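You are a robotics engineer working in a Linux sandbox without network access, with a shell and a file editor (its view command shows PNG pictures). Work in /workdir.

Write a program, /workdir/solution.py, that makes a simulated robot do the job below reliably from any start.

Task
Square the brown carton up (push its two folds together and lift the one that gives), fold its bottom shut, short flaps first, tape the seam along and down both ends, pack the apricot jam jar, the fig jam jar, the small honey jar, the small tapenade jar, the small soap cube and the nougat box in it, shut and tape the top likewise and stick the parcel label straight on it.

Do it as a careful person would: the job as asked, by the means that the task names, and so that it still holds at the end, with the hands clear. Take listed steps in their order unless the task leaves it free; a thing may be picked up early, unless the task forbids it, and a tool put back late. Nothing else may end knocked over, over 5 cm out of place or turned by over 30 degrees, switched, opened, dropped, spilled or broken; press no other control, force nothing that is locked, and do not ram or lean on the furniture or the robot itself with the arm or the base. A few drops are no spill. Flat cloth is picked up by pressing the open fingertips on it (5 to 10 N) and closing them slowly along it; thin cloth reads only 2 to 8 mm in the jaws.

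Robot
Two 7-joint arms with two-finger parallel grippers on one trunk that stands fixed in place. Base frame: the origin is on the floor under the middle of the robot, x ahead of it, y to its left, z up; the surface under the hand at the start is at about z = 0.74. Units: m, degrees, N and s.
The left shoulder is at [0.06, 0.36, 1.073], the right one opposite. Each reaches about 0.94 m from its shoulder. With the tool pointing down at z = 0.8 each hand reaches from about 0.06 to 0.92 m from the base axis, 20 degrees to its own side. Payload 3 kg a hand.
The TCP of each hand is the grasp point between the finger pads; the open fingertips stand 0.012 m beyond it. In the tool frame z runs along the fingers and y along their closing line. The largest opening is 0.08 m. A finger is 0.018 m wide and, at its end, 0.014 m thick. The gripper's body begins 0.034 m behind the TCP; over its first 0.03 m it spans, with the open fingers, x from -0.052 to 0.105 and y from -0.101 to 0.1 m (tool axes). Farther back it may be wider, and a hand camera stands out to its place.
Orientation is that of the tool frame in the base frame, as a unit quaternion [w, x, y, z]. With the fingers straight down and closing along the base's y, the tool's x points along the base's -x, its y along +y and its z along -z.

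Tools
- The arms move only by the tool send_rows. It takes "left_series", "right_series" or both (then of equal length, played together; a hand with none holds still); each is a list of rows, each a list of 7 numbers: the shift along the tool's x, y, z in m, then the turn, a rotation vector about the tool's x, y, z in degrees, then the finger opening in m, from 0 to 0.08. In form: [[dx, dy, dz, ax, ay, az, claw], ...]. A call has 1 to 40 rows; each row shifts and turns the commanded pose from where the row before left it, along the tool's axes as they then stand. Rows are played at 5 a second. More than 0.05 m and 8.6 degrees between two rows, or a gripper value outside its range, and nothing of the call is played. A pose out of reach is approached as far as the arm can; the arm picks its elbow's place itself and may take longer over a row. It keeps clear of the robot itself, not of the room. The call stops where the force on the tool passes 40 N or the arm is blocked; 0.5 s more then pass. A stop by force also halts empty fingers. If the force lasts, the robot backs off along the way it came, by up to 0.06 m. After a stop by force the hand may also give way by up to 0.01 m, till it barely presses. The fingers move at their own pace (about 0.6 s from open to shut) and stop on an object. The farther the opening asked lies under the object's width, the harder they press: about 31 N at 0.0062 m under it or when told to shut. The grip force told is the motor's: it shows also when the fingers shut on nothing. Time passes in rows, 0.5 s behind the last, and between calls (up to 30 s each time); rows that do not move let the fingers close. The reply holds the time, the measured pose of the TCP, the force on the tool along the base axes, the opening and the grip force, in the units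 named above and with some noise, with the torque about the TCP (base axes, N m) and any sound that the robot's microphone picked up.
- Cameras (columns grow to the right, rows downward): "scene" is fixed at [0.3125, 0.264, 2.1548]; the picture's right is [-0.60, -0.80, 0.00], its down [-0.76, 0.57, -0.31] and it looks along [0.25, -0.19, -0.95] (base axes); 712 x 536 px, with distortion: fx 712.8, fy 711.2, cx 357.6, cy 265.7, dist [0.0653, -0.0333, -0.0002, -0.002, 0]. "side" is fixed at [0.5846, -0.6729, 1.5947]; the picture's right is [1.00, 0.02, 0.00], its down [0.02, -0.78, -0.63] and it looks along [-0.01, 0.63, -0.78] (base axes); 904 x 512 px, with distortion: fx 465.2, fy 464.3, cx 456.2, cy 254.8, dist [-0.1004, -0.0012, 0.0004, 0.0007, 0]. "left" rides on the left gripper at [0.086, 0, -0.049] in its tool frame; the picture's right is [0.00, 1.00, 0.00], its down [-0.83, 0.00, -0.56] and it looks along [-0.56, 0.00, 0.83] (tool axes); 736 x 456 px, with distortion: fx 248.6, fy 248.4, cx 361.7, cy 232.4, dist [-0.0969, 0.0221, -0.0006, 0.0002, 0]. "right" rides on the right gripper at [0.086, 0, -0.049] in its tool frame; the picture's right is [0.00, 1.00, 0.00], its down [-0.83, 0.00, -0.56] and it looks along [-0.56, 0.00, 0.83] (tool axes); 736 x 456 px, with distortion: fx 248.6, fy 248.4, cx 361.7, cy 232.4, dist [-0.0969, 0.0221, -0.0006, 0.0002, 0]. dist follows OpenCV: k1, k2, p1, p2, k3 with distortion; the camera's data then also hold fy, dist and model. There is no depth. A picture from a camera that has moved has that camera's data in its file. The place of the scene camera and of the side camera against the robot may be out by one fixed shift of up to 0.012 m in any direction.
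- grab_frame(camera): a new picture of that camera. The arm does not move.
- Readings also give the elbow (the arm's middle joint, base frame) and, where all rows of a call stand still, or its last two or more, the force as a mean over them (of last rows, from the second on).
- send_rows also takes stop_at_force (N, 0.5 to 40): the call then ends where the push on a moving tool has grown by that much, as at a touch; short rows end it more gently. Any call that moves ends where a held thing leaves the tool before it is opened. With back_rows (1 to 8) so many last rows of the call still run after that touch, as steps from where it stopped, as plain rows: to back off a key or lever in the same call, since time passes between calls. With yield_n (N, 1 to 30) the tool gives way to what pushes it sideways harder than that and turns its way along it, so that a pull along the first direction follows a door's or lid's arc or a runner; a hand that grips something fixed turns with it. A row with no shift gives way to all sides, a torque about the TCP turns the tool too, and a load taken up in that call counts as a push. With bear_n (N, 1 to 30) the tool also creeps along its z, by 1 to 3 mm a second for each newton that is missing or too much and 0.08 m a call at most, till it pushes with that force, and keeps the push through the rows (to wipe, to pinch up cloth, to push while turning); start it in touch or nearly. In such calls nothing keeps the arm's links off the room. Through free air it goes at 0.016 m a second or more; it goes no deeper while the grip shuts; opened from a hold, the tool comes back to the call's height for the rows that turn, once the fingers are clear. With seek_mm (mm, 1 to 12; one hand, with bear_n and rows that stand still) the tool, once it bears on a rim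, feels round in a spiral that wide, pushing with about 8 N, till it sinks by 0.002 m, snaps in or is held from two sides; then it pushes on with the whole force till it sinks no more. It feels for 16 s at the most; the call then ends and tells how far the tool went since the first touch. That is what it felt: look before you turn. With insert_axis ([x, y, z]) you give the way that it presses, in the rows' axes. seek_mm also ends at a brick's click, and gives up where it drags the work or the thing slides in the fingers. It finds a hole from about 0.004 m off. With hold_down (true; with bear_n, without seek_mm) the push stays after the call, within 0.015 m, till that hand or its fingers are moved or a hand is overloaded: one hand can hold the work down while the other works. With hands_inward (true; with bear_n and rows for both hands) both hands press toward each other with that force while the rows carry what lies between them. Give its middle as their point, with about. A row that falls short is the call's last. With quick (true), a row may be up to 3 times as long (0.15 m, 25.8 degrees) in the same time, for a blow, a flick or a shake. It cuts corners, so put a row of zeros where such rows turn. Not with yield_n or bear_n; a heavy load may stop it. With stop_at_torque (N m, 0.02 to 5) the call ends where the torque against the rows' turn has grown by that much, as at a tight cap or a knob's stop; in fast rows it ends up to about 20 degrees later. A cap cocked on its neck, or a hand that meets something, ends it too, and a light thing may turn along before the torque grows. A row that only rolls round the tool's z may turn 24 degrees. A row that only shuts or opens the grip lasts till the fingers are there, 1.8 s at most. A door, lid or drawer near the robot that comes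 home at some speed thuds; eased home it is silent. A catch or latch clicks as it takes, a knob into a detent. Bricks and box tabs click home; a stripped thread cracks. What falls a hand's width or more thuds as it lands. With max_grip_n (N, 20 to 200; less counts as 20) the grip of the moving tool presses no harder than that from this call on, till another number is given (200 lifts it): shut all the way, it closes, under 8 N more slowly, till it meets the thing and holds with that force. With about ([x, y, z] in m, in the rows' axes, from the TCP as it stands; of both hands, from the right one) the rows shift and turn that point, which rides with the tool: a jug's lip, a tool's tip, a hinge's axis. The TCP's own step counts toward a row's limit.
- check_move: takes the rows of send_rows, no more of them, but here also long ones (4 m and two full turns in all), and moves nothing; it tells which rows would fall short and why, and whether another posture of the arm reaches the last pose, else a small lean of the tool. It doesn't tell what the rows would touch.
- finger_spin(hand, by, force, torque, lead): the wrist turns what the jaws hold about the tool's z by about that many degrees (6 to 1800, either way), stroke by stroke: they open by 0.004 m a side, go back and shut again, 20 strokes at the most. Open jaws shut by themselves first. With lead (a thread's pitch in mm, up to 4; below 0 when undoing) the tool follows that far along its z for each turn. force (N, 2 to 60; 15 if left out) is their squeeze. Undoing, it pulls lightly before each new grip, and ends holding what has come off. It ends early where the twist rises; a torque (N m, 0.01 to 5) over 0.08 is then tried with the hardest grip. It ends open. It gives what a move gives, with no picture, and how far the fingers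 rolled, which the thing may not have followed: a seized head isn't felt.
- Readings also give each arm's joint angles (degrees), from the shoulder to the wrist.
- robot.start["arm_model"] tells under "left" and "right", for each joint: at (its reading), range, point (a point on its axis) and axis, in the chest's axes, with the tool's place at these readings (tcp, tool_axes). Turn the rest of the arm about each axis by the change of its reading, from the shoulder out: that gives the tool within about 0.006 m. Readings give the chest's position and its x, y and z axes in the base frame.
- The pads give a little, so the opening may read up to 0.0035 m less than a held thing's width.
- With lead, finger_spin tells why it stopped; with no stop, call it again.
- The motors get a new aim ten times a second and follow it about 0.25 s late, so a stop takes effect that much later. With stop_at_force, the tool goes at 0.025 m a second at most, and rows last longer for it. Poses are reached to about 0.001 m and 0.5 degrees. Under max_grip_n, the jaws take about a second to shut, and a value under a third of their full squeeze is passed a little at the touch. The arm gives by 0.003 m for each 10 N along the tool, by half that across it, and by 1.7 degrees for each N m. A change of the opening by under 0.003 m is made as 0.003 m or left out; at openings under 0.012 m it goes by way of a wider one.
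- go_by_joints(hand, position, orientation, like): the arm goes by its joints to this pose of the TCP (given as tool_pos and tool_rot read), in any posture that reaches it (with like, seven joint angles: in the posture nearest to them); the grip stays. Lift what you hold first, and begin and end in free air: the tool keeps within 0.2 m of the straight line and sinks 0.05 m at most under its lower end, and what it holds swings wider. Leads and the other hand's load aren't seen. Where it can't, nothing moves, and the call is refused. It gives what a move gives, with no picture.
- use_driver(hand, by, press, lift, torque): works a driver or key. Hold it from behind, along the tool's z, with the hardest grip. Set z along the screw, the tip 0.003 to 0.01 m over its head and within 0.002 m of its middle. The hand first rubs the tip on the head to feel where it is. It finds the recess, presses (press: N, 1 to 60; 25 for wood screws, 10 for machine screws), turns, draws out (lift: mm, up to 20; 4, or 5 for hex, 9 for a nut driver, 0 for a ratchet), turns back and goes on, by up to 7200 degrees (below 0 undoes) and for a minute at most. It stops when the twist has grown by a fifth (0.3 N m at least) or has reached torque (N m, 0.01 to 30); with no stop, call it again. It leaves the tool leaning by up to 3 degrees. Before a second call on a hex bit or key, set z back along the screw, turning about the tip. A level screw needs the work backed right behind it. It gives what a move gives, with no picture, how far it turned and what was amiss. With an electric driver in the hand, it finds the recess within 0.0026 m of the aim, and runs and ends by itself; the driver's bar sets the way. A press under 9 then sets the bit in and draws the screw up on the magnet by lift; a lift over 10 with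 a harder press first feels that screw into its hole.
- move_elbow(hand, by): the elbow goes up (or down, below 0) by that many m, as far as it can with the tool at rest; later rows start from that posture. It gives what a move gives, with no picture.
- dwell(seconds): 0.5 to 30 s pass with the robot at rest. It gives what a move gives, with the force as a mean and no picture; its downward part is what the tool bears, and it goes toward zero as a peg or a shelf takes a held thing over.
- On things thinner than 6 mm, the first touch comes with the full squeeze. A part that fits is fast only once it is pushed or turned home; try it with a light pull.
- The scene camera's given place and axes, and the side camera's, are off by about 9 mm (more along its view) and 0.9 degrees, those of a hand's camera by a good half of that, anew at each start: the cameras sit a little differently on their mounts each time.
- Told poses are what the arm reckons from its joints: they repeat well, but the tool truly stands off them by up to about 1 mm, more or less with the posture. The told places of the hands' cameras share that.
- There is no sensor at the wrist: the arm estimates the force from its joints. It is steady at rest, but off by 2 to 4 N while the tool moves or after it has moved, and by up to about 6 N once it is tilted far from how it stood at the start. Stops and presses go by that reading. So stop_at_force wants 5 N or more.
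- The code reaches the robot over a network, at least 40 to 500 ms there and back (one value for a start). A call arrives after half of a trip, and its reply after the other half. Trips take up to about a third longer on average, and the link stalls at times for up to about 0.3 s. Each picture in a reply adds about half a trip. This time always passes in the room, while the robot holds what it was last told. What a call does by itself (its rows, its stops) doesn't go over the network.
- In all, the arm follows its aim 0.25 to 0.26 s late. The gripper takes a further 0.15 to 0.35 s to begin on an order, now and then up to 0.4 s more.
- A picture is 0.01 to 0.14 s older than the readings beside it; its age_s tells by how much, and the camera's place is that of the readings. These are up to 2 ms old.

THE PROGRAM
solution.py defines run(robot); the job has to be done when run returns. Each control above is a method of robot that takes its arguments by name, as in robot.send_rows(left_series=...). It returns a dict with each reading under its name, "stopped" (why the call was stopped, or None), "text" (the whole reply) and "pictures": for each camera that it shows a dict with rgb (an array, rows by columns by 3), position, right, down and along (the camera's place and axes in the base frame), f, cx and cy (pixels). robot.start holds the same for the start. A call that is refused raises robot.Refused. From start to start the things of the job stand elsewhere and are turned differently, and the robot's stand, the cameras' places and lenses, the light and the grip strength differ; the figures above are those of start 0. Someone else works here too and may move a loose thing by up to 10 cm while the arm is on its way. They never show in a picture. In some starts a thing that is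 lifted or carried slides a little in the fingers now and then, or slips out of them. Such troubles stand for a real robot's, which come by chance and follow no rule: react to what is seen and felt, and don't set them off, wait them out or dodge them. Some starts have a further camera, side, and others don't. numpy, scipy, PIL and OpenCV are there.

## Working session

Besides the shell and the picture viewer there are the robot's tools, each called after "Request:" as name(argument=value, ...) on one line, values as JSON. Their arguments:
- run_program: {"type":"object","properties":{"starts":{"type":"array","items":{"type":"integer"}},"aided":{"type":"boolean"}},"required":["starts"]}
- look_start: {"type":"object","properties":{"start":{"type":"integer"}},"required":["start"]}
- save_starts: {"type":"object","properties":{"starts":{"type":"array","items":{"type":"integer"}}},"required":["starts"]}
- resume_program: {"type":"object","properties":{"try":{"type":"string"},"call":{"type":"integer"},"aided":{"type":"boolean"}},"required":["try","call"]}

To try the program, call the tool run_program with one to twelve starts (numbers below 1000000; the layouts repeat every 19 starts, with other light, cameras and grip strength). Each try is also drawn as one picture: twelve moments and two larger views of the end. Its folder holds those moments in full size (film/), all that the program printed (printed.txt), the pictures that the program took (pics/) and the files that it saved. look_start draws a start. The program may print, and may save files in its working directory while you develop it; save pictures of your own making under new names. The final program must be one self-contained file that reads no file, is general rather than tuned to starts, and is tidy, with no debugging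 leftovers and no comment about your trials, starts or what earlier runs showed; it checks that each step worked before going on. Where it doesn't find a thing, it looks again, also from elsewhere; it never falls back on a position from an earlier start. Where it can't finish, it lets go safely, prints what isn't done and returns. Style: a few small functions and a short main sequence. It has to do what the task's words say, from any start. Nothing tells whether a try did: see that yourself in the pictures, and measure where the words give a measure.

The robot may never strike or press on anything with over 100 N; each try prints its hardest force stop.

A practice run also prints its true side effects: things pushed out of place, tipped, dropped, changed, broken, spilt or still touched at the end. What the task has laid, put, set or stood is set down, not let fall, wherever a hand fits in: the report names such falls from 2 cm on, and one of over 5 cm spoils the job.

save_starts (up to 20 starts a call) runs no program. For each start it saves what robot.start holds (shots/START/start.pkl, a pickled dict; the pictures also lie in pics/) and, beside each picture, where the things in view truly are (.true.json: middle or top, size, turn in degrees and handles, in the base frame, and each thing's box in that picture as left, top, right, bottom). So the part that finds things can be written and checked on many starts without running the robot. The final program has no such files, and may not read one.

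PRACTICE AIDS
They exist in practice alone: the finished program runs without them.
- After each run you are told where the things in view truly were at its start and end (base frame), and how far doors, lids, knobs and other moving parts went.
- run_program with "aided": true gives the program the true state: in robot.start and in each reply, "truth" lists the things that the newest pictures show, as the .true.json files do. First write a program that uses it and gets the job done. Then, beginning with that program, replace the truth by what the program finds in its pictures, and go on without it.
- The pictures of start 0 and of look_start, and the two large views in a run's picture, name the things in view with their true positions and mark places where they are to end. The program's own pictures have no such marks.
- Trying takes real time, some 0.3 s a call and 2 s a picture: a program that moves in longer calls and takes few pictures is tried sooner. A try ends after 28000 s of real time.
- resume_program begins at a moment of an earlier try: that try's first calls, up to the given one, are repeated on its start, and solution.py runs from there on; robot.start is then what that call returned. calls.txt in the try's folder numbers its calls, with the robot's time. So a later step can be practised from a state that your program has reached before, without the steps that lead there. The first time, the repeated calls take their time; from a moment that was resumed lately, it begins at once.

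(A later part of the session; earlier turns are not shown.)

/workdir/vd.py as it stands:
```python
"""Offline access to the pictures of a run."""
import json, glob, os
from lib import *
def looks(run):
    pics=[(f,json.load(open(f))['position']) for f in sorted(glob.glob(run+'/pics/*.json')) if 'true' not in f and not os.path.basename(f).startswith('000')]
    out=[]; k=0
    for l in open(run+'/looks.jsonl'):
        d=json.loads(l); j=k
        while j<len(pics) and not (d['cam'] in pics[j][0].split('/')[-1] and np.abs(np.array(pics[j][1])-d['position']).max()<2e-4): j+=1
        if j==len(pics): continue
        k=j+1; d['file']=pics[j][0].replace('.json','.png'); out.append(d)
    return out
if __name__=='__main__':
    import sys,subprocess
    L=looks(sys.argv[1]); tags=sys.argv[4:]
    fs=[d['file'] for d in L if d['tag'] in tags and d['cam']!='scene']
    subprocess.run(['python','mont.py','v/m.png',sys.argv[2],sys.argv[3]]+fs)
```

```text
truly, at the start (base frame, m): apricot jam jar middle [0.632, 0.468, 0.774], turned -106.0 degrees; brown carton inside top [0.646, 0.152, 0.813], turned -126.0 degrees; fig jam jar middle [0.61, 0.39, 0.774], turned -106.0 degrees; small honey jar middle [0.714, 0.445, 0.774], turned -106.0 degrees; small tapenade jar middle [0.692, 0.367, 0.774], turned -106.0 degrees; small soap cube middle [0.55, 0.491, 0.767], turned -106.0 degrees; nougat box middle [0.528, 0.413, 0.765], turned -106.0 degrees; parcel label middle [0.69, -0.404, 0.815], turned -97.0 degrees; brown carton back wall middle [0.598, 0.014, 0.75], turned to 178.0 degrees (shut 90.0, open 0.0); brown carton right bottom flap middle [0.516, 0.036, 0.744], turned to -0.0 degrees (shut 90.0, open 0.0); brown carton back bottom flap middle [0.531, 0.063, 0.75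], turned to 0.0 degrees (shut 90.0, open 0.0); brown carton back top flap middle [0.665, -0.035, 0.75], turned to 0.0 degrees (shut 90.0, open 0.0); green tape gun middle [0.635, -0.242, 0.769], turned 4.0 degrees; goods tray middle [0.621, 0.429, 0.748], turned -106.0 degrees; brown carton front bottom flap middle [0.613, 0.176, 0.741], turned to 0.0 degrees (shut 90.0, open 0.0); brown carton left wall middle [0.698, 0.152, 0.747], turned to 2.0 degrees (shut 90.0, open 0.0)
truly, at the end (base frame, m): brown carton middle [0.568, 0.05, 0.789], turned 0.0 degrees; brown carton inside top [0.568, -0.022, 0.747], turned 0.0 degrees; fig jam jar middle [0.637, 0.017, 0.775], turned -102.0 degrees; small honey jar middle [0.501, -0.051, 0.775], turned -105.0 degrees; small tapenade jar middle [0.498, 0.015, 0.775], turned -103.0 degrees; parcel label middle [0.567, 0.005, 0.838], turned -89.0 degrees; brown carton back top flap middle [0.57, -0.058, 0.836], turned to 90.1 degrees (shut 90.0, open 0.0); brown carton left top flap middle [0.503, -0.022, 0.833], turned to 89.9 degrees (shut 90.0, open 0.0); brown carton back wall middle [0.57, -0.093, 0.789], turned to 90.8 degrees (shut 90.0, open 0.0); brown carton front top flap middle [0.568, 0.014, 0.836], turned to 90.2 degrees (shut 90.0, open 0.0); green tape gun middle [0.638, -0.236, 0.769], turned 5.0 degrees; brown carton left wall middle [0.468, -0.022, 0.789], turned to 89.2 degrees (shut 90.0, open 0.0); brown carton right top flap middle [0.635, -0.022, 0.833], turned to 89.9 degrees (shut 90.0, open 0.0); goods tray middle [0.621, 0.429, 0.748], turned -106.0 degrees; brown carton back bottom flap middle [0.57, -0.058, 0.741], turned to 90.0 degrees (shut 90.0, open 0.0); label feeder middle [0.715, -0.407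, 0.777], turned -97.0 degrees
truly, parts that move: brown carton back wall turns from 90 (shut) to 0 (open) degrees: 178 at the start, 46.3 to 178 on the way, 90.8 at the end; brown carton right bottom flap turns from 90 (shut) to 0 (open) degrees: -0 at the start, -0 to 103 on the way, 89.7 at the end; brown carton back bottom flap turns from 90 (shut) to 0 (open) degrees: 0 at the start, -57.7 to 90.3 on the way, 90 at the end; brown carton back top flap turns from 90 (shut) to 0 (open) degrees: 0 at the start, -123.8 to 90.3 on the way, 90.1 at the end; brown carton front bottom flap turns from 90 (shut) to 0 (open) degrees: 0 at the start, -56.7 to 90.3 on the way, 90 at the end; brown carton left wall turns from 90 (shut) to 0 (open) degrees: 2 at the start, 2 to 103.9 on the way, 89.2 at the end; brown carton left bottom flap turns from 90 (shut) to 0 (open) degrees: 0 at the start, 0 to 102.4 on the way, 89.7 at the end; brown carton right top flap turns from 90 (shut) to 0 (open) degrees: -0 at the start, -98.6 to 112.8 on the way, 89.9 at the end

start 123: the program ran to its end; ended at 983 s after 408 calls; force stops 0; side effects: none; picture: runs/071_start123/film.png
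truly, at the start (base frame, m): brown carton middle [0.587, 0.035, 0.741], turned -69.0 degrees; apricot jam jar middle [0.591, 0.318, 0.774], turned 69.0 degrees; brown carton inside top [0.547, 0.02, 0.813], turned -69.0 degrees; fig jam jar middle [0.62, 0.395, 0.774], turned 69.0 degrees; small honey jar middle [0.512, 0.348, 0.774], turned 69.0 degrees; small tapenade jar middle [0.541, 0.425, 0.774], turned 69.0 degrees; small soap cube middle [0.671, 0.288, 0.767], turned 69.0 degrees; nougat box middle [0.7, 0.365, 0.765], turned 69.0 degrees; parcel label middle [0.612, -0.463, 0.815], turned -83.0 degrees; brown carton back bottom flap middle [0.559, -0.125, 0.75], turned to 0.0 degrees (shut 90.0, open 0.0); brown carton front bottom flap middle [0.509, 0.005, 0.741], turned to 0.0 degrees (shut 90.0, open 0.0); brown carton left bottom flap middle [0.502, 0.035, 0.747], turned to 0.0 degrees (shut 90.0, open 0.0); brown carton right bottom flap middle [0.573, -0.152, 0.744], turned to -0.0 degrees (shut 90.0, open 0.0); brown carton back wall middle [0.636, -0.096, 0.75], turned to 178.0 degrees (shut 90.0, open 0.0); brown carton left wall middle [0.576, 0.063, 0.747], turned to 2.0 degrees (shut 90.0, open 0.0); brown carton right wall middle [0.647, -0.124, 0.744], turned to 2.0 degrees (shut 90.0, open 0.0)
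truly, at the end (base frame, m): brown carton middle [0.574, 0.049, 0.789], turned -1.0 degrees; apricot jam jar middle [0.64, -0.053, 0.775], turned 69.0 degrees; brown carton inside top [0.572, -0.023, 0.747], turned -1.0 degrees; fig jam jar middle [0.642, 0.012, 0.775], turned 69.0 degrees; small honey jar middle [0.511, -0.051, 0.775], turned 65.0 degrees; small tapenade jar middle [0.505, 0.014, 0.775], turned 68.0 degrees; small soap cube middle [0.574, -0.054, 0.765], turned 89.0 degrees; nougat box middle [0.574, 0.014, 0.763], turned 89.0 degrees; parcel label middle [0.565, 0.005, 0.838], turned -91.0 degrees; brown carton back top flap middle [0.573, -0.059, 0.836], turned to 90.1 degrees (shut 90.0, open 0.0); green tape gun middle [0.6, -0.29, 0.769], turned 2.0 degrees; brown carton left top flap middle [0.507, -0.021, 0.833], turned to 89.9 degrees (shut 90.0, open 0.0); brown carton back wall middle [0.573, -0.094, 0.789], turned to 90.9 degrees (shut 90.0, open 0.0); goods tray middle [0.606, 0.357, 0.748], turned 69.0 degrees; brown carton front top flap middle [0.573, 0.013, 0.836], turned to 90.2 degrees (shut 90.0, open 0.0); brown carton left wall middle [0.472, -0.021, 0.789], turned to 89.1 degrees (shut 90.0, open 0.0)
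truly, parts that move: brown carton back bottom flap turns from 90 (shut) to 0 (open) degrees: 0 at the start, -56.4 to 90.3 on the way, 90 at the end; brown carton front bottom flap turns from 90 (shut) to 0 (open) degrees: 0 at the start, -56.7 to 90.3 on the way, 90 at the end; brown carton left bottom flap turns from 90 (shut) to 0 (open) degrees: 0 at the start, 0 to 102.7 on the way, 89.7 at the end; brown carton right bottom flap turns from 90 (shut) to 0 (open) degrees: -0 at the start, -0 to 102.8 on the way, 89.7 at the end; brown carton back wall turns from 90 (shut) to 0 (open) degrees: 178 at the start, 45.6 to 178 on the way, 90.9 at the end; brown carton left wall turns from 90 (shut) to 0 (open) degrees: 2 at the start, 2 to 100.1 on the way, 89.1 at the end; brown carton right wall turns from 90 (shut) to 0 (open) degrees: 2 at the start, 2 to 134.4 on the way, 89.1 at the end; brown carton left top flap turns from 90 (shut) to 0 (open) degrees: 0 at the start, -98.9 to 112.9 on the way, 89.9 at the end

start 124: the program ran to its end; ended at 942 s after 408 calls; force stops 0; side effects: none; picture: runs/071_start124/film.png
truly, at the start (base frame, m): brown carton middle [0.607, 0.088, 0.741], turned -99.0 degrees; apricot jam jar middle [0.74, 0.411, 0.774], turned -137.0 degrees; brown carton inside top [0.565, 0.094, 0.813], turned -99.0 degrees; fig jam jar middle [0.68, 0.355, 0.774], turned -137.0 degrees; small honey jar middle [0.798, 0.348, 0.774], turned -137.0 degrees; small tapenade jar middle [0.737, 0.292, 0.774], turned -137.0 degrees; small soap cube middle [0.683, 0.473, 0.767], turned -137.0 degrees; nougat box middle [0.622, 0.418, 0.765], turned -137.0 degrees; parcel label middle [0.637, -0.414, 0.815],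 turned -82.0 degrees; brown carton back bottom flap middle [0.503, -0.037, 0.75], turned to 0.0 degrees (shut 90.0, open 0.0); brown carton back wall middle [0.585, -0.05, 0.75], turned to 178.0 degrees (shut 90.0, open 0.0); brown carton front bottom flap middle [0.525, 0.101, 0.741], turned to 0.0 degrees (shut 90.0, open 0.0); brown carton left bottom flap middle [0.533, 0.13, 0.747], turned to 0.0 degrees (shut 90.0, open 0.0); brown carton back top flap middle [0.667, -0.063, 0.75], turned to 0.0 degrees (shut 90.0, open 0.0); green tape gun middle [0.609, -0.227, 0.769], turned -9.0 degrees; brown carton left wall middle [0.612, 0.117, 0.747], turned to 2.0 degrees (shut 90.0, open 0.0)
truly, at the end (base frame, m): brown carton middle [0.57, 0.055, 0.789], turned -1.0 degrees; apricot jam jar middle [0.632, -0.049, 0.775], turned -137.0 degrees; brown carton inside top [0.569, -0.017, 0.747], turned -1.0 degrees; fig jam jar middle [0.642, 0.018, 0.775], turned -138.0 degrees; small honey jar middle [0.503, -0.046, 0.775], turned -137.0 degrees; small tapenade jar middle [0.503, 0.022, 0.775], turned -136.0 degrees; small soap cube middle [0.573, -0.049, 0.765], turned 179.0 degrees; nougat box middle [0.572, 0.019, 0.763], turned 89.0 degrees; parcel label middle [0.562, 0.009, 0.838], turned -91.0 degrees; brown carton back top flap middle [0.57, -0.053, 0.836], turned to 90.1 degrees (shut 90.0, open 0.0); brown carton left top flap middle [0.504, -0.015, 0.833], turned to 89.9 degrees (shut 90.0, open 0.0); green tape gun middle [0.611, -0.221, 0.769], turned -7.0 degrees; brown carton back wall middle [0.569, -0.088, 0.789], turned to 90.7 degrees (shut 90.0, open 0.0); brown carton front top flap middle [0.57, 0.019, 0.836], turned to 90.2 degrees (shut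 90.0, open 0.0); label feeder middle [0.662, -0.411, 0.777], turned -82.0 degrees; brown carton left wall middle [0.468, -0.015, 0.789], turned to 89.3 degrees (shut 90.0, open 0.0)
truly, parts that move: brown carton back bottom flap turns from 90 (shut) to 0 (open) degrees: 0 at the start, -57.1 to 90.3 on the way, 90 at the end; brown carton back wall turns from 90 (shut) to 0 (open) degrees: 178 at the start, 45.6 to 178 on the way, 90.7 at the end; brown carton front bottom flap turns from 90 (shut) to 0 (open) degrees: 0 at the start, -56.9 to 90.3 on the way, 90 at the end; brown carton left bottom flap turns from 90 (shut) to 0 (open) degrees: 0 at the start, 0 to 102.8 on the way, 89.7 at the end; brown carton back top flap turns from 90 (shut) to 0 (open) degrees: 0 at the start, -123.4 to 90.3 on the way, 90.1 at the end; brown carton left wall turns from 90 (shut) to 0 (open) degrees: 2 at the start, 2 to 134.4 on the way, 89.3 at the end; brown carton right bottom flap turns from 90 (shut) to 0 (open) degrees: -0 at the start, -0 to 102.6 on the way, 89.7 at the end; brown carton right wall turns from 90 (shut) to 0 (open) degrees: 2 at the start, 2 to 89.4 on the way, 89.3 at the end
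Trouble: the nougat box is no longer there

start 125: the program ran to its end; ended at 935 s after 404 calls; force stops 0; side effects: none; picture: runs/071_start125/film.png
truly, at the start (base frame, m): brown carton middle [0.611, 0.073, 0.741], turned -16.0 degrees; apricot jam jar middle [0.775, 0.374, 0.774], turned -108.0 degrees; brown carton inside top [0.599, 0.033, 0.813], turned -16.0 degrees; fig jam jar middle [0.75, 0.296, 0.774], turned -108.0 degrees; small honey jar middle [0.856, 0.348, 0.774], turned -108.0 degrees; small tapenade jar middle [0.831, 0.27, 0.774], turned -108.0 degrees; small soap cube middle [0.694, 0.4, 0.767], turned -108.0 degrees; nougat box middle [0.669, 0.321, 0.765], turned -108.0 degrees; parcel label middle [0.674, -0.517, 0.815], turned -78.0 degrees; brown carton left bottom flap middle [0.56, 0.005, 0.747], turned to 0.0 degrees (shut 90.0, open 0.0); brown carton front bottom flap middle [0.588, -0.006, 0.741], turned to 0.0 degrees (shut 90.0, open 0.0); brown carton back bottom flap middle [0.723, -0.045, 0.75], turned to 0.0 degrees (shut 90.0, open 0.0); green tape gun middle [0.648, -0.298, 0.769], turned 0.0 degrees; brown carton right bottom flap middle [0.753, -0.05, 0.744], turned to -0.0 degrees (shut 90.0, open 0.0); brown carton left wall middle [0.582, 0.082, 0.747], turned to 2.0 degrees (shut 90.0, open 0.0); brown carton left top flap middle [0.604, 0.158, 0.747], turned to 0.0 degrees (shut 90.0, open 0.0)
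truly, at the end (base frame, m): brown carton middle [0.572, 0.047, 0.789], turned 0.0 degrees; apricot jam jar middle [0.635, -0.053, 0.775], turned -109.0 degrees; brown carton inside top [0.572, -0.024, 0.747], turned 0.0 degrees; fig jam jar middle [0.644, 0.013, 0.775], turned -107.0 degrees; small honey jar middle [0.502, -0.052, 0.775], turned -110.0 degrees; small tapenade jar middle [0.505, 0.011, 0.775], turned -99.0 degrees; small soap cube middle [0.576, -0.056, 0.765], turned -89.0 degrees; nougat box middle [0.573, 0.013, 0.763], turned -90.0 degrees; parcel label middle [0.568, 0.001, 0.838], turned -90.0 degrees; brown carton back top flap middle [0.573, -0.06, 0.836], turned to 90.1 degrees (shut 90.0, open 0.0); brown carton left top flap middle [0.507, -0.024, 0.833], turned to 89.9 degrees (shut 90.0, open 0.0); brown carton back wall middle [0.573, -0.096, 0.789], turned to 90.5 degrees (shut 90.0, open 0.0); brown carton front top flap middle [0.572, 0.012, 0.836], turned to 90.2 degrees (shut 90.0, open 0.0); green tape gun middle [0.651, -0.295, 0.769], turned 1.0 degrees; brown carton left wall middle [0.471, -0.024, 0.789], turned to 89.5 degrees (shut 90.0, open 0.0); brown carton right top flap middle [0.639, -0.025, 0.833], turned to 89.9 degrees (shut 90.0, open 0.0)
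truly, parts that move: brown carton left bottom flap turns from 90 (shut) to 0 (open) degrees: 0 at the start, 0 to 102.6 on the way, 89.7 at the end; brown carton front bottom flap turns from 90 (shut) to 0 (open) degrees: 0 at the start, -57.1 to 90.3 on the way, 90 at the end; brown carton back bottom flap turns from 90 (shut) to 0 (open) degrees: 0 at the start, -57.3 to 90.3 on the way, 90 at the end; brown carton right bottom flap turns from 90 (shut) to 0 (open) degrees: -0 at the start, -0 to 102.6 on the way, 89.7 at the end; brown carton left wall turns from 90 (shut) to 0 (open) degrees: 2 at the start, 2 to 98.6 on the way, 89.5 at the end; brown carton left top flap turns from 90 (shut) to 0 (open) degrees: 0 at the start, -97.8 to 112.3 on the way, 89.9 at the end; brown carton front top flap turns from 90 (shut) to 0 (open) degrees: 0 at the start, -145.3 to 90.3 on the way, 90.2 at the end; brown carton back top flap turns from 90 (shut) to 0 (open) degrees: 0 at the start, -124.1 to 90.3 on the way, 90.1 at the end

start 126: the program ran to its end; ended at 978 s after 423 calls; force stops 0; side effects: none; picture: runs/071_start126/film.png
truly, at the start (base frame, m): brown carton middle [0.572, -0.003, 0.741], turned -95.0 degrees; apricot jam jar middle [0.705, 0.26, 0.774], turned -100.0 degrees; brown carton inside top [0.53, 0.001, 0.813], turned -95.0 degrees; fig jam jar middle [0.691, 0.179, 0.774], turned -100.0 degrees; small honey jar middle [0.789, 0.245, 0.774], turned -100.0 degrees; small tapenade jar middle [0.774, 0.165, 0.774], turned -100.0 degrees; small soap cube middle [0.621, 0.275, 0.767], turned -100.0 degrees; nougat box middle [0.607, 0.194, 0.765], turned -100.0 degrees; parcel label middle [0.636, -0.512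, 0.815], turned -83.0 degrees; brown carton back bottom flap middle [0.477, -0.135, 0.75], turned to 0.0 degrees (shut 90.0, open 0.0); brown carton back wall middle [0.559, -0.143, 0.75], turned to 178.0 degrees (shut 90.0, open 0.0); brown carton right bottom flap middle [0.477, -0.165, 0.744], turned to -0.0 degrees (shut 90.0, open 0.0); brown carton right wall middle [0.557, -0.173, 0.744], turned to 2.0 degrees (shut 90.0, open 0.0); brown carton back top flap middle [0.642, -0.15, 0.75], turned to 0.0 degrees (shut 90.0, open 0.0); brown carton front bottom flap middle [0.49, 0.004, 0.741], turned to 0.0 degrees (shut 90.0, open 0.0); brown carton left bottom flap middle [0.496, 0.034, 0.747], turned to 0.0 degrees (shut 90.0, open 0.0)
truly, at the end (base frame, m): brown carton middle [0.569, 0.032, 0.789], turned 0.0 degrees; apricot jam jar middle [0.639, -0.067, 0.775], turned -98.0 degrees; brown carton inside top [0.569, -0.04, 0.747], turned 0.0 degrees; fig jam jar middle [0.638, -0.001, 0.775], turned -98.0 degrees; small tapenade jar middle [0.503, -0.006, 0.775], turned -98.0 degrees; small soap cube middle [0.572, -0.072, 0.765], turned -90.0 degrees; nougat box middle [0.57, -0.004, 0.763], turned -89.0 degrees; parcel label middle [0.561, -0.014, 0.838], turned -89.0 degrees; brown carton back top flap middle [0.571, -0.076, 0.836], turned to 90.0 degrees (shut 90.0, open 0.0); brown carton left top flap middle [0.504, -0.04, 0.833], turned to 89.9 degrees (shut 90.0, open 0.0); green tape gun middle [0.588, -0.325, 0.769], turned 0.0 degrees; brown carton back wall middle [0.571, -0.112, 0.789], turned to 90.7 degrees (shut 90.0, open 0.0); brown carton left wall middle [0.469, -0.04, 0.789], turned to 89.3 degrees (shut 90.0, open 0.0); brown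 carton front top flap middle [0.569, -0.004, 0.836], turned to 90.2 degrees (shut 90.0, open 0.0); brown carton right top flap middle [0.636, -0.04, 0.833], turned to 89.9 degrees (shut 90.0, open 0.0); brown carton back bottom flap middle [0.571, -0.076, 0.741], turned to 90.0 degrees (shut 90.0, open 0.0)
truly, parts that move: brown carton back bottom flap turns from 90 (shut) to 0 (open) degrees: 0 at the start, -56.7 to 90.3 on the way, 90 at the end; brown carton back wall turns from 90 (shut) to 0 (open) degrees: 178 at the start, 45.9 to 178 on the way, 90.7 at the end; brown carton right bottom flap turns from 90 (shut) to 0 (open) degrees: -0 at the start, -0 to 102.7 on the way, 89.7 at the end; brown carton right wall turns from 90 (shut) to 0 (open) degrees: 2 at the start, 2 to 134.1 on the way, 89.3 at the end; brown carton back top flap turns from 90 (shut) to 0 (open) degrees: 0 at the start, -122.6 to 90.3 on the way, 90 at the end; brown carton front bottom flap turns from 90 (shut) to 0 (open) degrees: 0 at the start, -56.6 to 90.3 on the way, 90 at the end; brown carton left bottom flap turns from 90 (shut) to 0 (open) degrees: 0 at the start, 0 to 102.8 on the way, 89.7 at the end; brown carton right top flap turns from 90 (shut) to 0 (open) degrees: -0 at the start, -98.8 to 112.9 on the way, 89.9 at the end

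start 127: the program ran to its end; ended at 937 s after 405 calls; force stops 0; side effects: none; picture: runs/071_start127/film.png
truly, at the start (base frame, m): brown carton middle [0.579, 0.154, 0.741], turned -90.0 degrees; apricot jam jar middle [0.694, 0.478, 0.774], turned -47.0 degrees; brown carton inside top [0.537, 0.154, 0.813], turned -90.0 degrees; fig jam jar middle [0.75, 0.419, 0.774], turned -47.0 degrees; small honey jar middle [0.756, 0.537, 0.774], turned -47.0 degrees; small tapenade jar middle [0.812, 0.477, 0.774], turned -47.0 degrees; small soap cube middle [0.632, 0.42, 0.767], turned -47.0 degrees; nougat box middle [0.688, 0.36, 0.765], turned -47.0 degrees; parcel label middle [0.64, -0.364, 0.815], turned -76.0 degrees; brown carton back bottom flap middle [0.497, 0.013, 0.75], turned to 0.0 degrees (shut 90.0, open 0.0); brown carton back wall middle [0.58, 0.014, 0.75], turned to 178.0 degrees (shut 90.0, open 0.0); brown carton back top flap middle [0.663, 0.015, 0.75], turned to 0.0 degrees (shut 90.0, open 0.0); green tape gun middle [0.619, -0.202, 0.769], turned -2.0 degrees; brown carton front bottom flap middle [0.496, 0.153, 0.741], turned to 0.0 degrees (shut 90.0, open 0.0); brown carton left bottom flap middle [0.499, 0.183, 0.747], turned to 0.0 degrees (shut 90.0, open 0.0); brown carton left wall middle [0.579, 0.184, 0.747], turned to 2.0 degrees (shut 90.0, open 0.0)
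truly, at the end (base frame, m): brown carton middle [0.571, 0.086, 0.789], turned 0.0 degrees; apricot jam jar middle [0.636, -0.015, 0.775], turned -45.0 degrees; brown carton inside top [0.571, 0.015, 0.747], turned 0.0 degrees; fig jam jar middle [0.642, 0.051, 0.775], turned -42.0 degrees; small honey jar middle [0.51, -0.015, 0.775], turned -45.0 degrees; small tapenade jar middle [0.504, 0.051, 0.775], turned -45.0 degrees; small soap cube middle [0.573, -0.018, 0.765], turned -91.0 degrees; nougat box middle [0.575, 0.051, 0.763], turned -90.0 degrees; parcel label middle [0.563, 0.04, 0.838], turned -90.0 degrees; brown carton front top flap middle [0.571, 0.051, 0.836], turned to 90.2 degrees (shut 90.0, open 0.0); brown carton left top flap middle [0.505, 0.015, 0.833], turned to 89.9 degrees (shut 90.0, open 0.0); brown carton back top flap middle [0.572, -0.022, 0.836], turned to 90.1 degrees (shut 90.0, open 0.0); green tape gun middle [0.621, -0.199, 0.769], turned 0.0 degrees; label feeder middle [0.665, -0.358, 0.777], turned -76.0 degrees; brown carton back wall middle [0.571, -0.057, 0.789], turned to 90.6 degrees (shut 90.0, open 0.0); brown carton left wall middle [0.47, 0.015, 0.789], turned to 89.4 degrees (shut 90.0, open 0.0)
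truly, parts that move: brown carton back bottom flap turns from 90 (shut) to 0 (open) degrees: 0 at the start, -57 to 90.3 on the way, 90 at the end; brown carton back wall turns from 90 (shut) to 0 (open) degrees: 178 at the start, 46.4 to 178 on the way, 90.6 at the end; brown carton back top flap turns from 90 (shut) to 0 (open) degrees: 0 at the start, -122.6 to 90.3 on the way, 90.1 at the end; brown carton front bottom flap turns from 90 (shut) to 0 (open) degrees: 0 at the start, -56.3 to 90.3 on the way, 90 at the end; brown carton left bottom flap turns from 90 (shut) to 0 (open) degrees: 0 at the start, 0 to 103 on the way, 89.7 at the end; brown carton left wall turns from 90 (shut) to 0 (open) degrees: 2 at the start, 2 to 103.1 on the way, 89.4 at the end; brown carton left top flap turns from 90 (shut) to 0 (open) degrees: 0 at the start, -99 to 113.4 on the way, 89.9 at the end; brown carton front top flap turns from 90 (shut) to 0 (open) degrees: 0 at the start, -145.3 to 90.4 on the way, 90.2 at the end

start 128: the program ran to its end; ended at 1059 s after 470 calls; force stops 0; side effects: none; picture: runs/071_start128/film.png
truly, at the start (base frame, m): brown carton middle [0.608, 0.135, 0.741], turned -80.0 degrees; apricot jam jar middle [0.751, 0.424, 0.774], turned -166.0 degrees; brown carton inside top [0.567, 0.128, 0.813], turned -80.0 degrees; fig jam jar middle [0.671, 0.404, 0.774], turned -166.0 degrees; small honey jar middle [0.771, 0.342, 0.774], turned -166.0 degrees; small tapenade jar middle [0.692, 0.322, 0.774], turned -166.0 degrees; small soap cube middle [0.73, 0.507, 0.767], turned -166.0 degrees; nougat box middle [0.65, 0.487, 0.765], turned -166.0 degrees; parcel label middle [0.715, -0.356, 0.815],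 turned -107.0 degrees; brown carton back wall middle [0.632, -0.003, 0.75], turned to 178.0 degrees (shut 90.0, open 0.0); brown carton back bottom flap middle [0.55, -0.016, 0.75], turned to 0.0 degrees (shut 90.0, open 0.0); brown carton back top flap middle [0.714, 0.011, 0.75], turned to 0.0 degrees (shut 90.0, open 0.0); green tape gun middle [0.648, -0.177, 0.769], turned -10.0 degrees; brown carton front bottom flap middle [0.527, 0.121, 0.741], turned to 0.0 degrees (shut 90.0, open 0.0); brown carton left wall middle [0.603, 0.165, 0.747], turned to 2.0 degrees (shut 90.0, open 0.0); brown carton front top flap middle [0.69, 0.149, 0.741], turned to 0.0 degrees (shut 90.0, open 0.0)
truly, at the end (base frame, m): brown carton middle [0.573, 0.104, 0.789], turned -1.0 degrees; apricot jam jar middle [0.642, 0.002, 0.775], turned -171.0 degrees; brown carton inside top [0.572, 0.033, 0.747], turned -1.0 degrees; fig jam jar middle [0.635, 0.069, 0.775], turned -167.0 degrees; small honey jar middle [0.504, 0.004, 0.775], turned -170.0 degrees; small tapenade jar middle [0.508, 0.071, 0.775], turned -171.0 degrees; small soap cube middle [0.573, 0.002, 0.765], turned 179.0 degrees; nougat box middle [0.577, 0.069, 0.763], turned 179.0 degrees; parcel label middle [0.574, 0.06, 0.838], turned -90.0 degrees; brown carton front top flap middle [0.572, 0.069, 0.836], turned to 90.3 degrees (shut 90.0, open 0.0); brown carton left top flap middle [0.506, 0.034, 0.833], turned to 89.9 degrees (shut 90.0, open 0.0); brown carton left wall middle [0.471, 0.034, 0.789], turned to 89.5 degrees (shut 90.0, open 0.0); brown carton back top flap middle [0.572, -0.003, 0.836], turned to 90.1 degrees (shut 90.0, open 0.0); brown carton back wall middle [0.572, -0.039, 0.789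], turned to 90.5 degrees (shut 90.0, open 0.0); brown carton right top flap middle [0.638, 0.032, 0.833], turned to 89.9 degrees (shut 90.0, open 0.0); green tape gun middle [0.649, -0.171, 0.769], turned -8.0 degrees
truly, parts that move: brown carton back wall turns from 90 (shut) to 0 (open) degrees: 178 at the start, 45 to 178 on the way, 90.5 at the end; brown carton back bottom flap turns from 90 (shut) to 0 (open) degrees: 0 at the start, -57.5 to 90.3 on the way, 90 at the end; brown carton back top flap turns from 90 (shut) to 0 (open) degrees: 0 at the start, -123.2 to 90.3 on the way, 90.1 at the end; brown carton front bottom flap turns from 90 (shut) to 0 (open) degrees: 0 at the start, -57.6 to 90.3 on the way, 90 at the end; brown carton left wall turns from 90 (shut) to 0 (open) degrees: 2 at the start, 2 to 135.1 on the way, 89.5 at the end; brown carton front top flap turns from 90 (shut) to 0 (open) degrees: 0 at the start, -145.6 to 90.3 on the way, 90.3 at the end; brown carton left bottom flap turns from 90 (shut) to 0 (open) degrees: 0 at the start, 0 to 102.8 on the way, 89.7 at the end; brown carton left top flap turns from 90 (shut) to 0 (open) degrees: 0 at the start, -99.8 to 113.9 on the way, 89.9 at the end
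Trouble: stopped in row 14 (right hand): the held thing left the tool; the commanded pose is now the measured one

start 129: the program ran to its end; ended at 934 s after 423 calls; force stops 0; side effects: none; picture: runs/071_start129/film.png
truly, at the start (base frame, m): brown carton middle [0.653, 0.185, 0.741], turned -103.0 degrees; apricot jam jar middle [0.59, 0.487, 0.774], turned -86.0 degrees; brown carton inside top [0.612, 0.194, 0.813], turned -103.0 degrees; fig jam jar middle [0.596, 0.406, 0.774], turned -86.0 degrees; small honey jar middle [0.675, 0.493, 0.774], turned -86.0 degrees; small tapenade jar middle [0.681, 0.411, 0.774], turned -86.0 degrees; small soap cube middle [0.506, 0.482, 0.767], turned -86.0 degrees; nougat box middle [0.511, 0.4, 0.765], turned -86.0 degrees; parcel label middle [0.6, -0.363, 0.815], turned -86.0 degrees; brown carton back bottom flap middle [0.541, 0.067, 0.75], turned to 0.0 degrees (shut 90.0, open 0.0); brown carton right bottom flap middle [0.537, 0.037, 0.744], turned to -0.0 degrees (shut 90.0, open 0.0); brown carton back wall middle [0.621, 0.048, 0.75], turned to 178.0 degrees (shut 90.0, open 0.0); brown carton front bottom flap middle [0.572, 0.203, 0.741], turned to 0.0 degrees (shut 90.0, open 0.0); brown carton left bottom flap middle [0.583, 0.232, 0.747], turned to 0.0 degrees (shut 90.0, open 0.0); goods tray middle [0.593, 0.446, 0.748], turned -86.0 degrees; green tape gun middle [0.605, -0.169, 0.769], turned 11.0 degrees
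truly, at the end (base frame, m): brown carton middle [0.571, 0.116, 0.789], turned 0.0 degrees; apricot jam jar middle [0.64, 0.013, 0.775], turned -85.0 degrees; brown carton inside top [0.571, 0.045, 0.747], turned 0.0 degrees; fig jam jar middle [0.642, 0.08, 0.775], turned -85.0 degrees; small honey jar middle [0.503, 0.014, 0.775], turned -87.0 degrees; small tapenade jar middle [0.504, 0.08, 0.775], turned -87.0 degrees; small soap cube middle [0.572, 0.012, 0.765], turned -92.0 degrees; nougat box middle [0.573, 0.082, 0.763], turned 180.0 degrees; parcel label middle [0.564, 0.073, 0.838], turned -90.0 degrees; brown carton front top flap middle [0.571, 0.081, 0.836], turned to 90.2 degrees (shut 90.0, open 0.0); brown carton left top flap middle [0.505, 0.045, 0.833], turned to 89.9 degrees (shut 90.0, open 0.0); label feeder middle [0.626, -0.361, 0.777], turned -86.0 degrees; brown carton left wall middle [0.47, 0.045, 0.789], turned to 89.6 degrees (shut 90.0, open 0.0); green tape gun middle [0.607, -0.166, 0.769], turned 12.0 degrees; brown carton back top flap middle [0.571, 0.009, 0.836], turned to 90.1 degrees (shut 90.0, open 0.0); brown carton right top flap middle [0.637, 0.044, 0.833], turned to 89.9 degrees (shut 90.0, open 0.0)
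truly, parts that move: brown carton back bottom flap turns from 90 (shut) to 0 (open) degrees: 0 at the start, -56 to 90.3 on the way, 90 at the end; brown carton right bottom flap turns from 90 (shut) to 0 (open) degrees: -0 at the start, -0 to 102.6 on the way, 89.7 at the end; brown carton back wall turns from 90 (shut) to 0 (open) degrees: 178 at the start, 46.1 to 178 on the way, 90.4 at the end; brown carton front bottom flap turns from 90 (shut) to 0 (open) degrees: 0 at the start, -57 to 90.3 on the way, 90 at the end; brown carton left bottom flap turns from 90 (shut) to 0 (open) degrees: 0 at the start, 0 to 102.7 on the way, 89.7 at the end; brown carton left wall turns from 90 (shut) to 0 (open) degrees: 2 at the start, 2 to 106.4 on the way, 89.6 at the end; brown carton left top flap turns from 90 (shut) to 0 (open) degrees: 0 at the start, -99.2 to 113 on the way, 89.9 at the end; brown carton front top flap turns from 90 (shut) to 0 (open) degrees: 0 at the start, -145.4 to 90.3 on the way, 90.2 at the end
Trouble: the fingers did not find the nougat box

start 130: the program ran to its end; ended at 1013 s after 437 calls; force stops 0; side effects: none; picture: runs/071_start130/film.png
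truly, at the start (base frame, m): brown carton middle [0.629, 0.031, 0.741], turned -82.0 degrees; apricot jam jar middle [0.649, 0.33, 0.774], turned 172.0 degrees; brown carton inside top [0.588, 0.025, 0.813], turned -82.0 degrees; fig jam jar middle [0.568, 0.341, 0.774], turned 172.0 degrees; small honey jar middle [0.636, 0.245, 0.774], turned 172.0 degrees; small tapenade jar middle [0.555, 0.257, 0.774], turned 172.0 degrees; small soap cube middle [0.661, 0.414, 0.767], turned 172.0 degrees; nougat box middle [0.58, 0.426, 0.765], turned 172.0 degrees; parcel label middle [0.598, -0.456, 0.815], turned -100.0 degrees; brown carton front bottom flap middle [0.547, 0.02, 0.741], turned to 0.0 degrees (shut 90.0, open 0.0); brown carton back bottom flap middle [0.567, -0.119, 0.75], turned to 0.0 degrees (shut 90.0, open 0.0); brown carton left bottom flap middle [0.546, 0.05, 0.747], turned to 0.0 degrees (shut 90.0, open 0.0); goods tray middle [0.608, 0.336, 0.748], turned 172.0 degrees; brown carton left wall middle [0.625, 0.061, 0.747], turned to 2.0 degrees (shut 90.0, open 0.0); brown carton back wall middle [0.649, -0.107, 0.75], turned to 178.0 degrees (shut 90.0, open 0.0); brown carton right wall middle [0.653, -0.137, 0.744], turned to 2.0 degrees (shut 90.0, open 0.0)
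truly, at the end (base frame, m): brown carton middle [0.571, 0.05, 0.789], turned 0.0 degrees; apricot jam jar middle [0.645, -0.049, 0.775], turned 82.0 degrees; brown carton inside top [0.571, -0.022, 0.747], turned 0.0 degrees; fig jam jar middle [0.643, 0.015, 0.775], turned 174.0 degrees; small honey jar middle [0.508, -0.053, 0.775], turned 172.0 degrees; small tapenade jar middle [0.504, 0.013, 0.775], turned 172.0 degrees; small soap cube middle [0.574, -0.055, 0.765], turned -180.0 degrees; nougat box middle [0.573, 0.014, 0.763], turned 90.0 degrees; parcel label middle [0.566, 0.004, 0.838], turned -91.0 degrees; brown carton back top flap middle [0.573, -0.058, 0.836], turned to 90.1 degrees (shut 90.0, open 0.0); brown carton left top flap middle [0.506, -0.022, 0.833], turned to 89.9 degrees (shut 90.0, open 0.0); brown carton back wall middle [0.573, -0.094, 0.789], turned to 90.8 degrees (shut 90.0, open 0.0); green tape gun middle [0.621, -0.264, 0.769], turned -1.0 degrees; goods tray middle [0.608, 0.336, 0.748], turned 172.0 degrees; brown carton front top flap middle [0.571, 0.014, 0.836], turned to 90.2 degrees (shut 90.0, open 0.0); brown carton left wall middle [0.47, -0.022, 0.789], turned to 89.2 degrees (shut 90.0, open 0.0)
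truly, parts that move: brown carton front bottom flap turns from 90 (shut) to 0 (open) degrees: 0 at the start, -56.4 to 90.3 on the way, 90 at the end; brown carton back bottom flap turns from 90 (shut) to 0 (open) degrees: 0 at the start, -57.3 to 90.3 on the way, 90 at the end; brown carton left bottom flap turns from 90 (shut) to 0 (open) degrees: 0 at the start, 0 to 102.6 on the way, 89.7 at the end; brown carton left wall turns from 90 (shut) to 0 (open) degrees: 2 at the start, 2 to 101 on the way, 89.2 at the end; brown carton back wall turns from 90 (shut) to 0 (open) degrees: 178 at the start, 45.8 to 178 on the way, 90.8 at the end; brown carton right wall turns from 90 (shut) to 0 (open) degrees: 2 at the start, 2 to 134.2 on the way, 89.2 at the end; brown carton right top flap turns from 90 (shut) to 0 (open) degrees: -0 at the start, -98.6 to 113.4 on the way, 89.9 at the end; brown carton back top flap turns from 90 (shut) to 0 (open) degrees: 0 at the start, -122.4 to 90.3 on the way, 90.1 at the end
Trouble: stopped in row 9 (left hand): the held thing left the tool; the commanded pose is now the measured one
Trouble: the nougat box is no longer there
```

```bash
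cd /workdir && rm -rf src_071 && cp -r src src_071 && cp solution.py solution_071.py && ls runs/071_start119 runs/071_start119/film && ls runs/071_start119/pics | wc -l && cat mont.py && cat t_wall.py && head -c 1500 runs/071_start119/calls.txt
```

```text
runs/071_start119:
calls.txt
film
film.png
pics
printed.txt
solution.py

runs/071_start119/film:
00_0s.png
01_44s.png
02_72s.png
03_119s.png
04_184s.png
05_242s.png
06_346s.png
07_439s.png
08_607s.png
09_837s.png
10_931s.png
11_1049s.png
198
import sys,glob
from lib import *
# usage: mont.py out ncols scale files...
out,n,sc=sys.argv[1],int(sys.argv[2]),float(sys.argv[3])
ims=[]
for f in sys.argv[4:]:
    im=cv2.imread(f); 
    ims.append((f,im))
h=int(456*sc); w=int(736*sc); o=[]
for f,im in ims:
    k=min(h/im.shape[0],w/im.shape[1]); im=cv2.resize(im,None,fx=k,fy=k,interpolation=cv2.INTER_AREA if k<1 else cv2.INTER_CUBIC)
    c=np.zeros((h,w,3),np.uint8); c[:im.shape[0],:im.shape[1]]=im[:h,:w]
    cv2.putText(c,f.split('/')[-1][:-4],(5,18),0,0.6,(0,255,0),2); o.append(c)
cv2.imwrite(out,grid(o,n))
import sys,cv2,numpy as np,json
from off import *
run=sys.argv[1]; rows=[]
for s in sys.argv[2:]:
    D=[d for d in looks(f'runs/{run}_start{s}') if d['tag']=='is_taped']
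    log=open(f'runs/{run}_start{s}/log.txt').read().split('\n'); r=[]
    for d in D:
        # last see_carton before this call
        best=None
        for l in log:
            w=l.split()
            if len(w)>3 and w[0]=='>' and w[2]=='see_carton' and w[1].isdigit() and int(w[1])<d['call']: best=w[3]
        x,y,yaw=map(float,best.split(',')); top=sum(1 for l in log if l.startswith('== 5') and int(l.split("'call': ")[1].split(',')[0])<d['call'])
        box=Box(x/1e3,y/1e3,yaw,SHUT,ON_BOTTOM if top else ON_FLAPS); v=View(loadpic(d['file']),vec(*d['err']))
        end=-HALF_LONG-0.0015 if d['cam']=='left' else HALF_LONG+0.0015
        g=np.array([[box.at(end,a,-u) for a in np.arange(-0.06,0.06,0.001)] for u in np.arange(-0.005,0.1,0.001)])
        im=cv2.remap(v.rgb[...,::-1].copy(),v.pixels(g),None,cv2.INTER_CUBIC); im=np.clip(im*(110/im.mean()),0,255).astype(np.uint8)
        im=cv2.resize(im,None,fx=1.5,fy=1.5)
        for k in range(0,100,10): cv2.line(im,(0,int((k+5)*1.5)),(8 if k%50 else 20,int((k+5)*1.5)),(0,255,0),1)
        cv2.putText(im,f'{s}{"T" if top else "B"}{d["cam"][0]}',(110,150),0,0.45,(0,255,0),1); r.append(im)
    rows+=r[-4:]+[np.zeros_like(r[0])]*(4-len(r[-4:]))
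while len(rows)%8: rows.append(np.zeros_like(rows[0]))
cv2.imwrite('m.png',np.vstack([np.hstack(rows[i:i+8]) for i in range(0,len(rows),8)]))
1 2.3 s send_rows
2 3.4 s send_rows
3 3.7 s grab_frame
4 4.2 s grab_frame
5 6.9 s send_rows
6 7.2 s grab_frame
7 7.7 s grab_frame
8 9.7 s send_rows
9 10.0 s grab_frame
10 10.5 s grab_frame
11 13.1 s send_rows
12 13.5 s grab_frame
13 13.9 s grab_frame
14 16.8 s send_rows
15 17.2 s grab_frame
16 17.6 s grab_frame
17 20.5 s send_rows
18 20.9 s grab_frame
19 21.4 s grab_frame
20 23.8 s send_rows
21 24.1 s grab_frame
22 24.6 s grab_frame
23 32.5 s send_rows
24 32.9 s grab_frame
25 35.4 s send_rows
26 35.7 s grab_frame
27 37.9 s send_rows
28 38.2 s grab_frame
29 41.0 s send_rows
30 41.4 s grab_frame
31 43.8 s send_rows
32 44.2 s grab_frame
33 46.5 s send_rows
34 46.9 s grab_frame
35 48.8 s send_rows
36 49.1 s grab_frame
37 51.3 s send_rows
38 51.6 s grab_frame
39 54.4 s send_rows
40 54.7 s grab_frame
41 57.9 s send_rows
42 58.2 s grab_frame
43 62.4 s send_rows
44 62.8 s grab_frame
45 64.9 s send_rows
46 65.2 s grab_frame
47 72.4 s send_rows
48 72.7 s grab_frame
49 73.2 s grab_frame
50 81.2 s send_rows
51 85.0 s send_rows
52 88.5 s send_rows
53 92.1 s send_rows
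54 95.2 s send_rows
55 98.0 s send_rows
56 100.1 s send_rows
57 104.3 s send_rows
58 106.6 s send_rows
59 109.8 s send_rows
60 118.6 s dwell
61 122.9 s send_rows
62 124.7 s send_rows
63 128.6 s send_rows
64 134.1 s go_by_joints
65 134.4 s grab_frame
66 135.0 s grab_frame
67 147.2 s send_rows
68 148.3 s go_by_joints
69 153.9 s send_rows
70 155.6 s send_rows
71 157.9 s send_rows
72 163.4 s send_rows
73 165.0 s send_rows
74 167.
```

View /workdir/runs/071_start128/film.png

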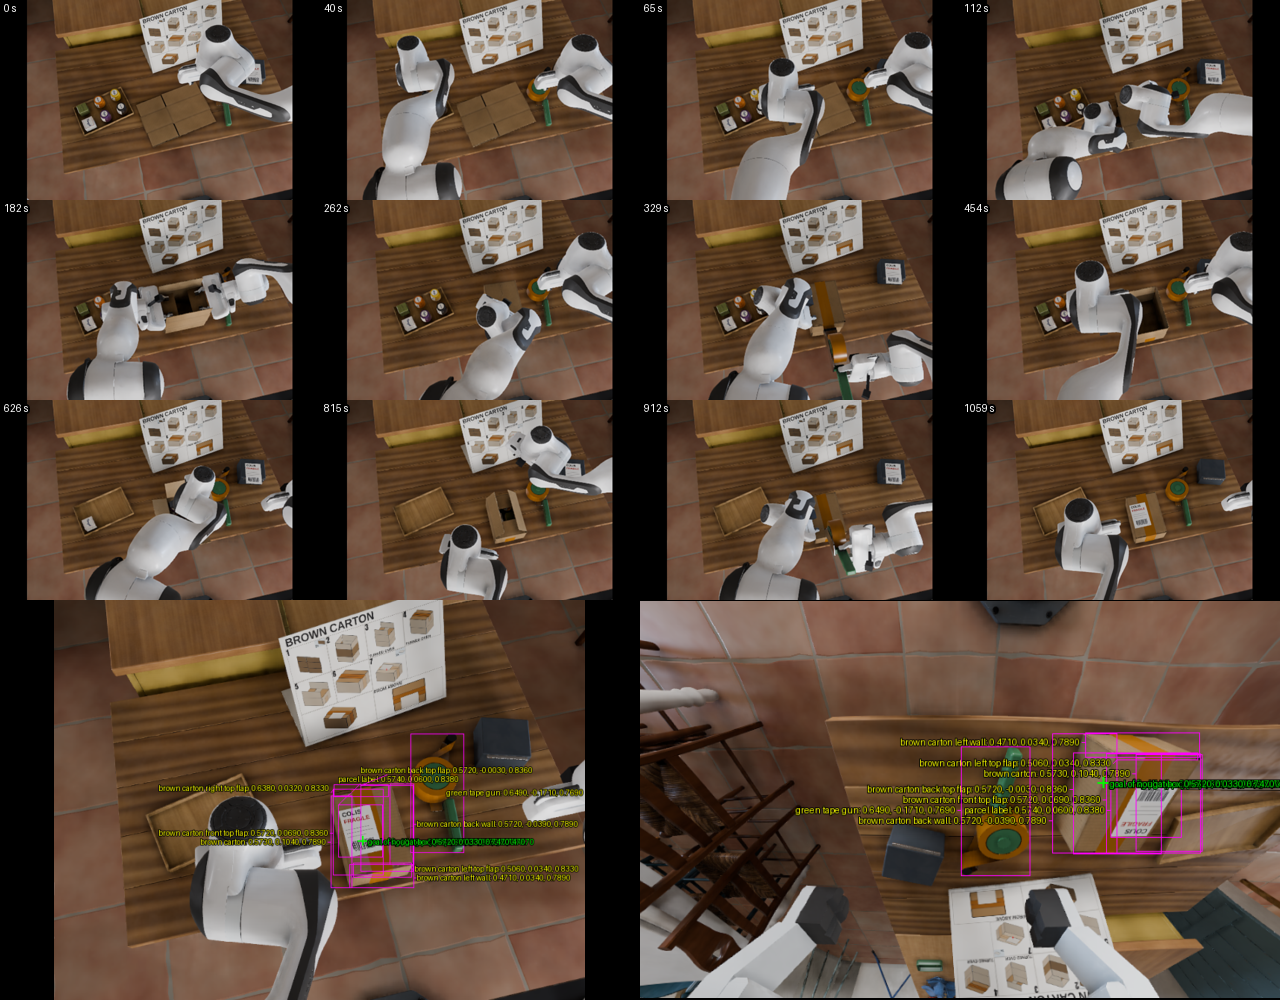

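```bash
cd /workdir && ls runs/071_start119/pics | tail -30; cat runs/071_start119/pics/$(ls runs/071_start119/pics | grep json | tail -1) | head -c 900; cat off.py | head -40; cat lib.py | head -40
```

```text
357_right.json
357_right.png
370_right.json
370_right.png
372_right.json
372_right.png
378_right.json
378_right.png
382_right.json
382_right.png
424_right.json
424_right.png
426_left.json
426_left.png
427_right.json
427_right.png
429_left.json
429_left.png
430_right.json
430_right.png
432_left.json
432_left.png
433_right.json
433_right.png
436_right.json
436_right.png
460_left.json
460_left.png
461_right.json
461_right.png
{"position": [0.4466, -0.2236, 1.0898], "right": [0.0043, 1.0, 0.0028], "down": [0.8262, -0.0051, 0.5634], "along": [0.5634, -0.0001, -0.8262], "f": 248.6, "cx": 361.7, "cy": 232.4, "fy": 248.4, "dist": [-0.0969, 0.0221, -0.0006, 0.0002, 0], "model": "radial", "age_s": 0.101}import glob,json,time,pickle,os,sys
from lib import loadpic, grid
from vd import looks
def dbg(*a,**k): pass
exec(''.join(open(f).read() for f in sorted(glob.glob('src/[abc]*.py'))))
RUNS=[f'runs/058_start{s}' for s in (38,39,41,46,50,52,54,56)]+['runs/056_start6','runs/056_start15']
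ERR=pickle.load(open('err.pkl','rb')) if os.path.exists('err.pkl') else {}
def view(run,d): return View(loadpic(d['file']),ERR.get((run,d['cam']),np.zeros(6)))
def tflat(L,i):
    for e in [L[i]]+L[i-1:i]+L[i+1:i+2]+L[i::-1]+L[i:]:
        t=e['truth'].get('brown carton inside')
        if t and e['tag'] in ('cal','flat'): y=t['yaw']; return vec(*(vec(*t['top']) + turn(Z, y) @ vec(0.07, 0.042, 0))[:2], y)
def draw(v,lines,pose,sc=1):
    im=cv2.resize(v.rgb[:,:,::-1],None,fx=sc,fy=sc,interpolation=cv2.INTER_CUBIC)
    for p in v.pixels(placed(lines.mean(1),pose)[0]): cv2.circle(im,tuple(int(x) for x in (p+0.5)*sc),1,(0,255,0),-1)
    return im
def f1(v,k=1): return ' '.join('%5.1f'%x for x in np.asarray(v)*k)
K=vec(1e3,1e3,1)
def ttruth(L,i):
    T={}
    for e in L[max(0,i-1):i+2]:
        if e['tag']==L[i]['tag']: T.update(e['truth'])
    return T
def tbox(L,i,base):
    T=ttruth(L,i); t=T.get('brown carton inside')
    if not t: return None,None
    b=vec(*t['top'][:2],(t['yaw']-base+90)%180-90+base); R=turn(Z,b[2]); an=[np.nan]*4
    for k,f in T.items():
        if 'flap' in k and 'pivot' in f and f['pivot'][2]>0.83 and ('bottom' in k)==(L[i]['tag'][0]=='b' or t['top'][2]>0.85):
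            u=R.T@(vec(*f['pivot'])-vec(*b[:2],0)); an[int(u[0]>0) if abs(u[0])>0.09 else 2+int(u[1]<0)]=f['now']
    return b,vec(*an)
STATES={'b_open':(ON_FLAPS,90,(0,0,0,0)),'b_short':(ON_FLAPS,90,(53,53,0,0)),'b_swung':(ON_FLAPS,0,(53,53,0,0)),'b_spread':(ON_FLAPS,0,(53,53,-27,-27)),
 'held':(None,0,(90,)*4),'b_taped':(ON_FLAPS,0,(90,)*4),'t_open':(ON_BOTTOM,0,(0,)*4),'t_long':(ON_BOTTOM,0,(0,0,-76,-70)),'t_spread':(ON_BOTTOM,0,(-50,-50,-76,-70)),'t_packed':(ON_BOTTOM,0,(-50,-50,-76,-70)),
 't_short':(ON_BOTTOM,0,(57,57,-76,-70)),'t_raised':(ON_BOTTOM,0,(57,57,-27,-27)),'t_taped':(ON_BOTTOM,0,(90,)*4)}
def boxcases(runs=None):
  for run in runs or RUNS:
    L=looks(run); top=False
    for i,d in enumerate(L):
        top|=d['tag']=='t_open'
        if d['tag'] in STATES and L[i-1]['tag']!=d['tag']:
import pickle, cv2, numpy as np, json
def proj(c,P):
    P=np.asarray(P,float); d=P-np.array(c['position'])
    z=d@np.array(c['along']); x=d@np.array(c['right'])/z; y=d@np.array(c['down'])/z
    k1,k2,p1,p2,k3=c.get('dist',[0]*5); r2=x*x+y*y; g=1+k1*r2+k2*r2*r2+k3*r2**3
    xd=x*g+2*p1*x*y+p2*(r2+2*x*x); yd=y*g+p1*(r2+2*y*y)+2*p2*x*y
    return np.stack([c['cx']+c['f']*xd,c['cy']+c.get('fy',c['f'])*yd],-1)
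def ray(c,uv):
    K=np.array([[c['f'],0,c['cx']],[0,c.get('fy',c['f']),c['cy']],[0,0,1]])
    n=cv2.undistortPointsIter(np.array(uv,float).reshape(-1,1,2),K,np.array(c['dist'],float),None,None,(3,50,1e-9)).reshape(-1,2)
    return n[:,:1]*np.array(c['right'])+n[:,1:]*np.array(c['down'])+np.array(c['along'])
def onz(c,uv,z):
    r=ray(c,uv); p=np.array(c['position']); return p+r*((z-p[2])/r[:,2:])
def top(c,z,x0=0.3,x1=1.1,y0=-0.65,y1=0.65,s=0.002):
    xs=np.arange(x1,x0,-s); ys=np.arange(y1,y0,-s)
    X,Y=np.meshgrid(xs,ys,indexing='ij')
    uv=proj(c,np.stack([X,Y,X*0+z],-1)).astype(np.float32)
    return cv2.remap(c['rgb'],uv[...,0],uv[...,1],cv2.INTER_CUBIC)
def loadpic(p):
    c=json.load(open(p.replace('.png','.json'))); c['rgb']=cv2.imread(p)[:,:,::-1].copy(); return c
def start(i): return pickle.load(open(f'shots/{i}/start.pkl','rb'))
def truth(i):
    T={}
    for cam in ('left','right','side','scene'):
        try:
            for t in json.load(open(f'shots/{i}/pics/000_{cam}.true.json'))['things']: T[t['name']]=t
        except FileNotFoundError: pass
    return T
def grid(ims,n):
    ims=list(ims)
    while len(ims)%n: ims.append(ims[0]*0)
    return np.vstack([np.hstack(ims[k:k+n]) for k in range(0,len(ims),n)])
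def tri(obs):
    A=np.zeros((3,3));b=np.zeros(3)
    for c,uv in obs:
        r=ray(c,uv)[0]; r/=np.linalg.norm(r); M=np.eye(3)-np.outer(r,r); A+=M; b+=M@np.array(c['position'])
    p=np.linalg.solve(A,b); return p,[float(np.round(np.linalg.norm(proj(c,p)-uv),1)) for c,uv in obs]
np.set_printoptions(precision=4, suppress=True, linewidth=200)
```

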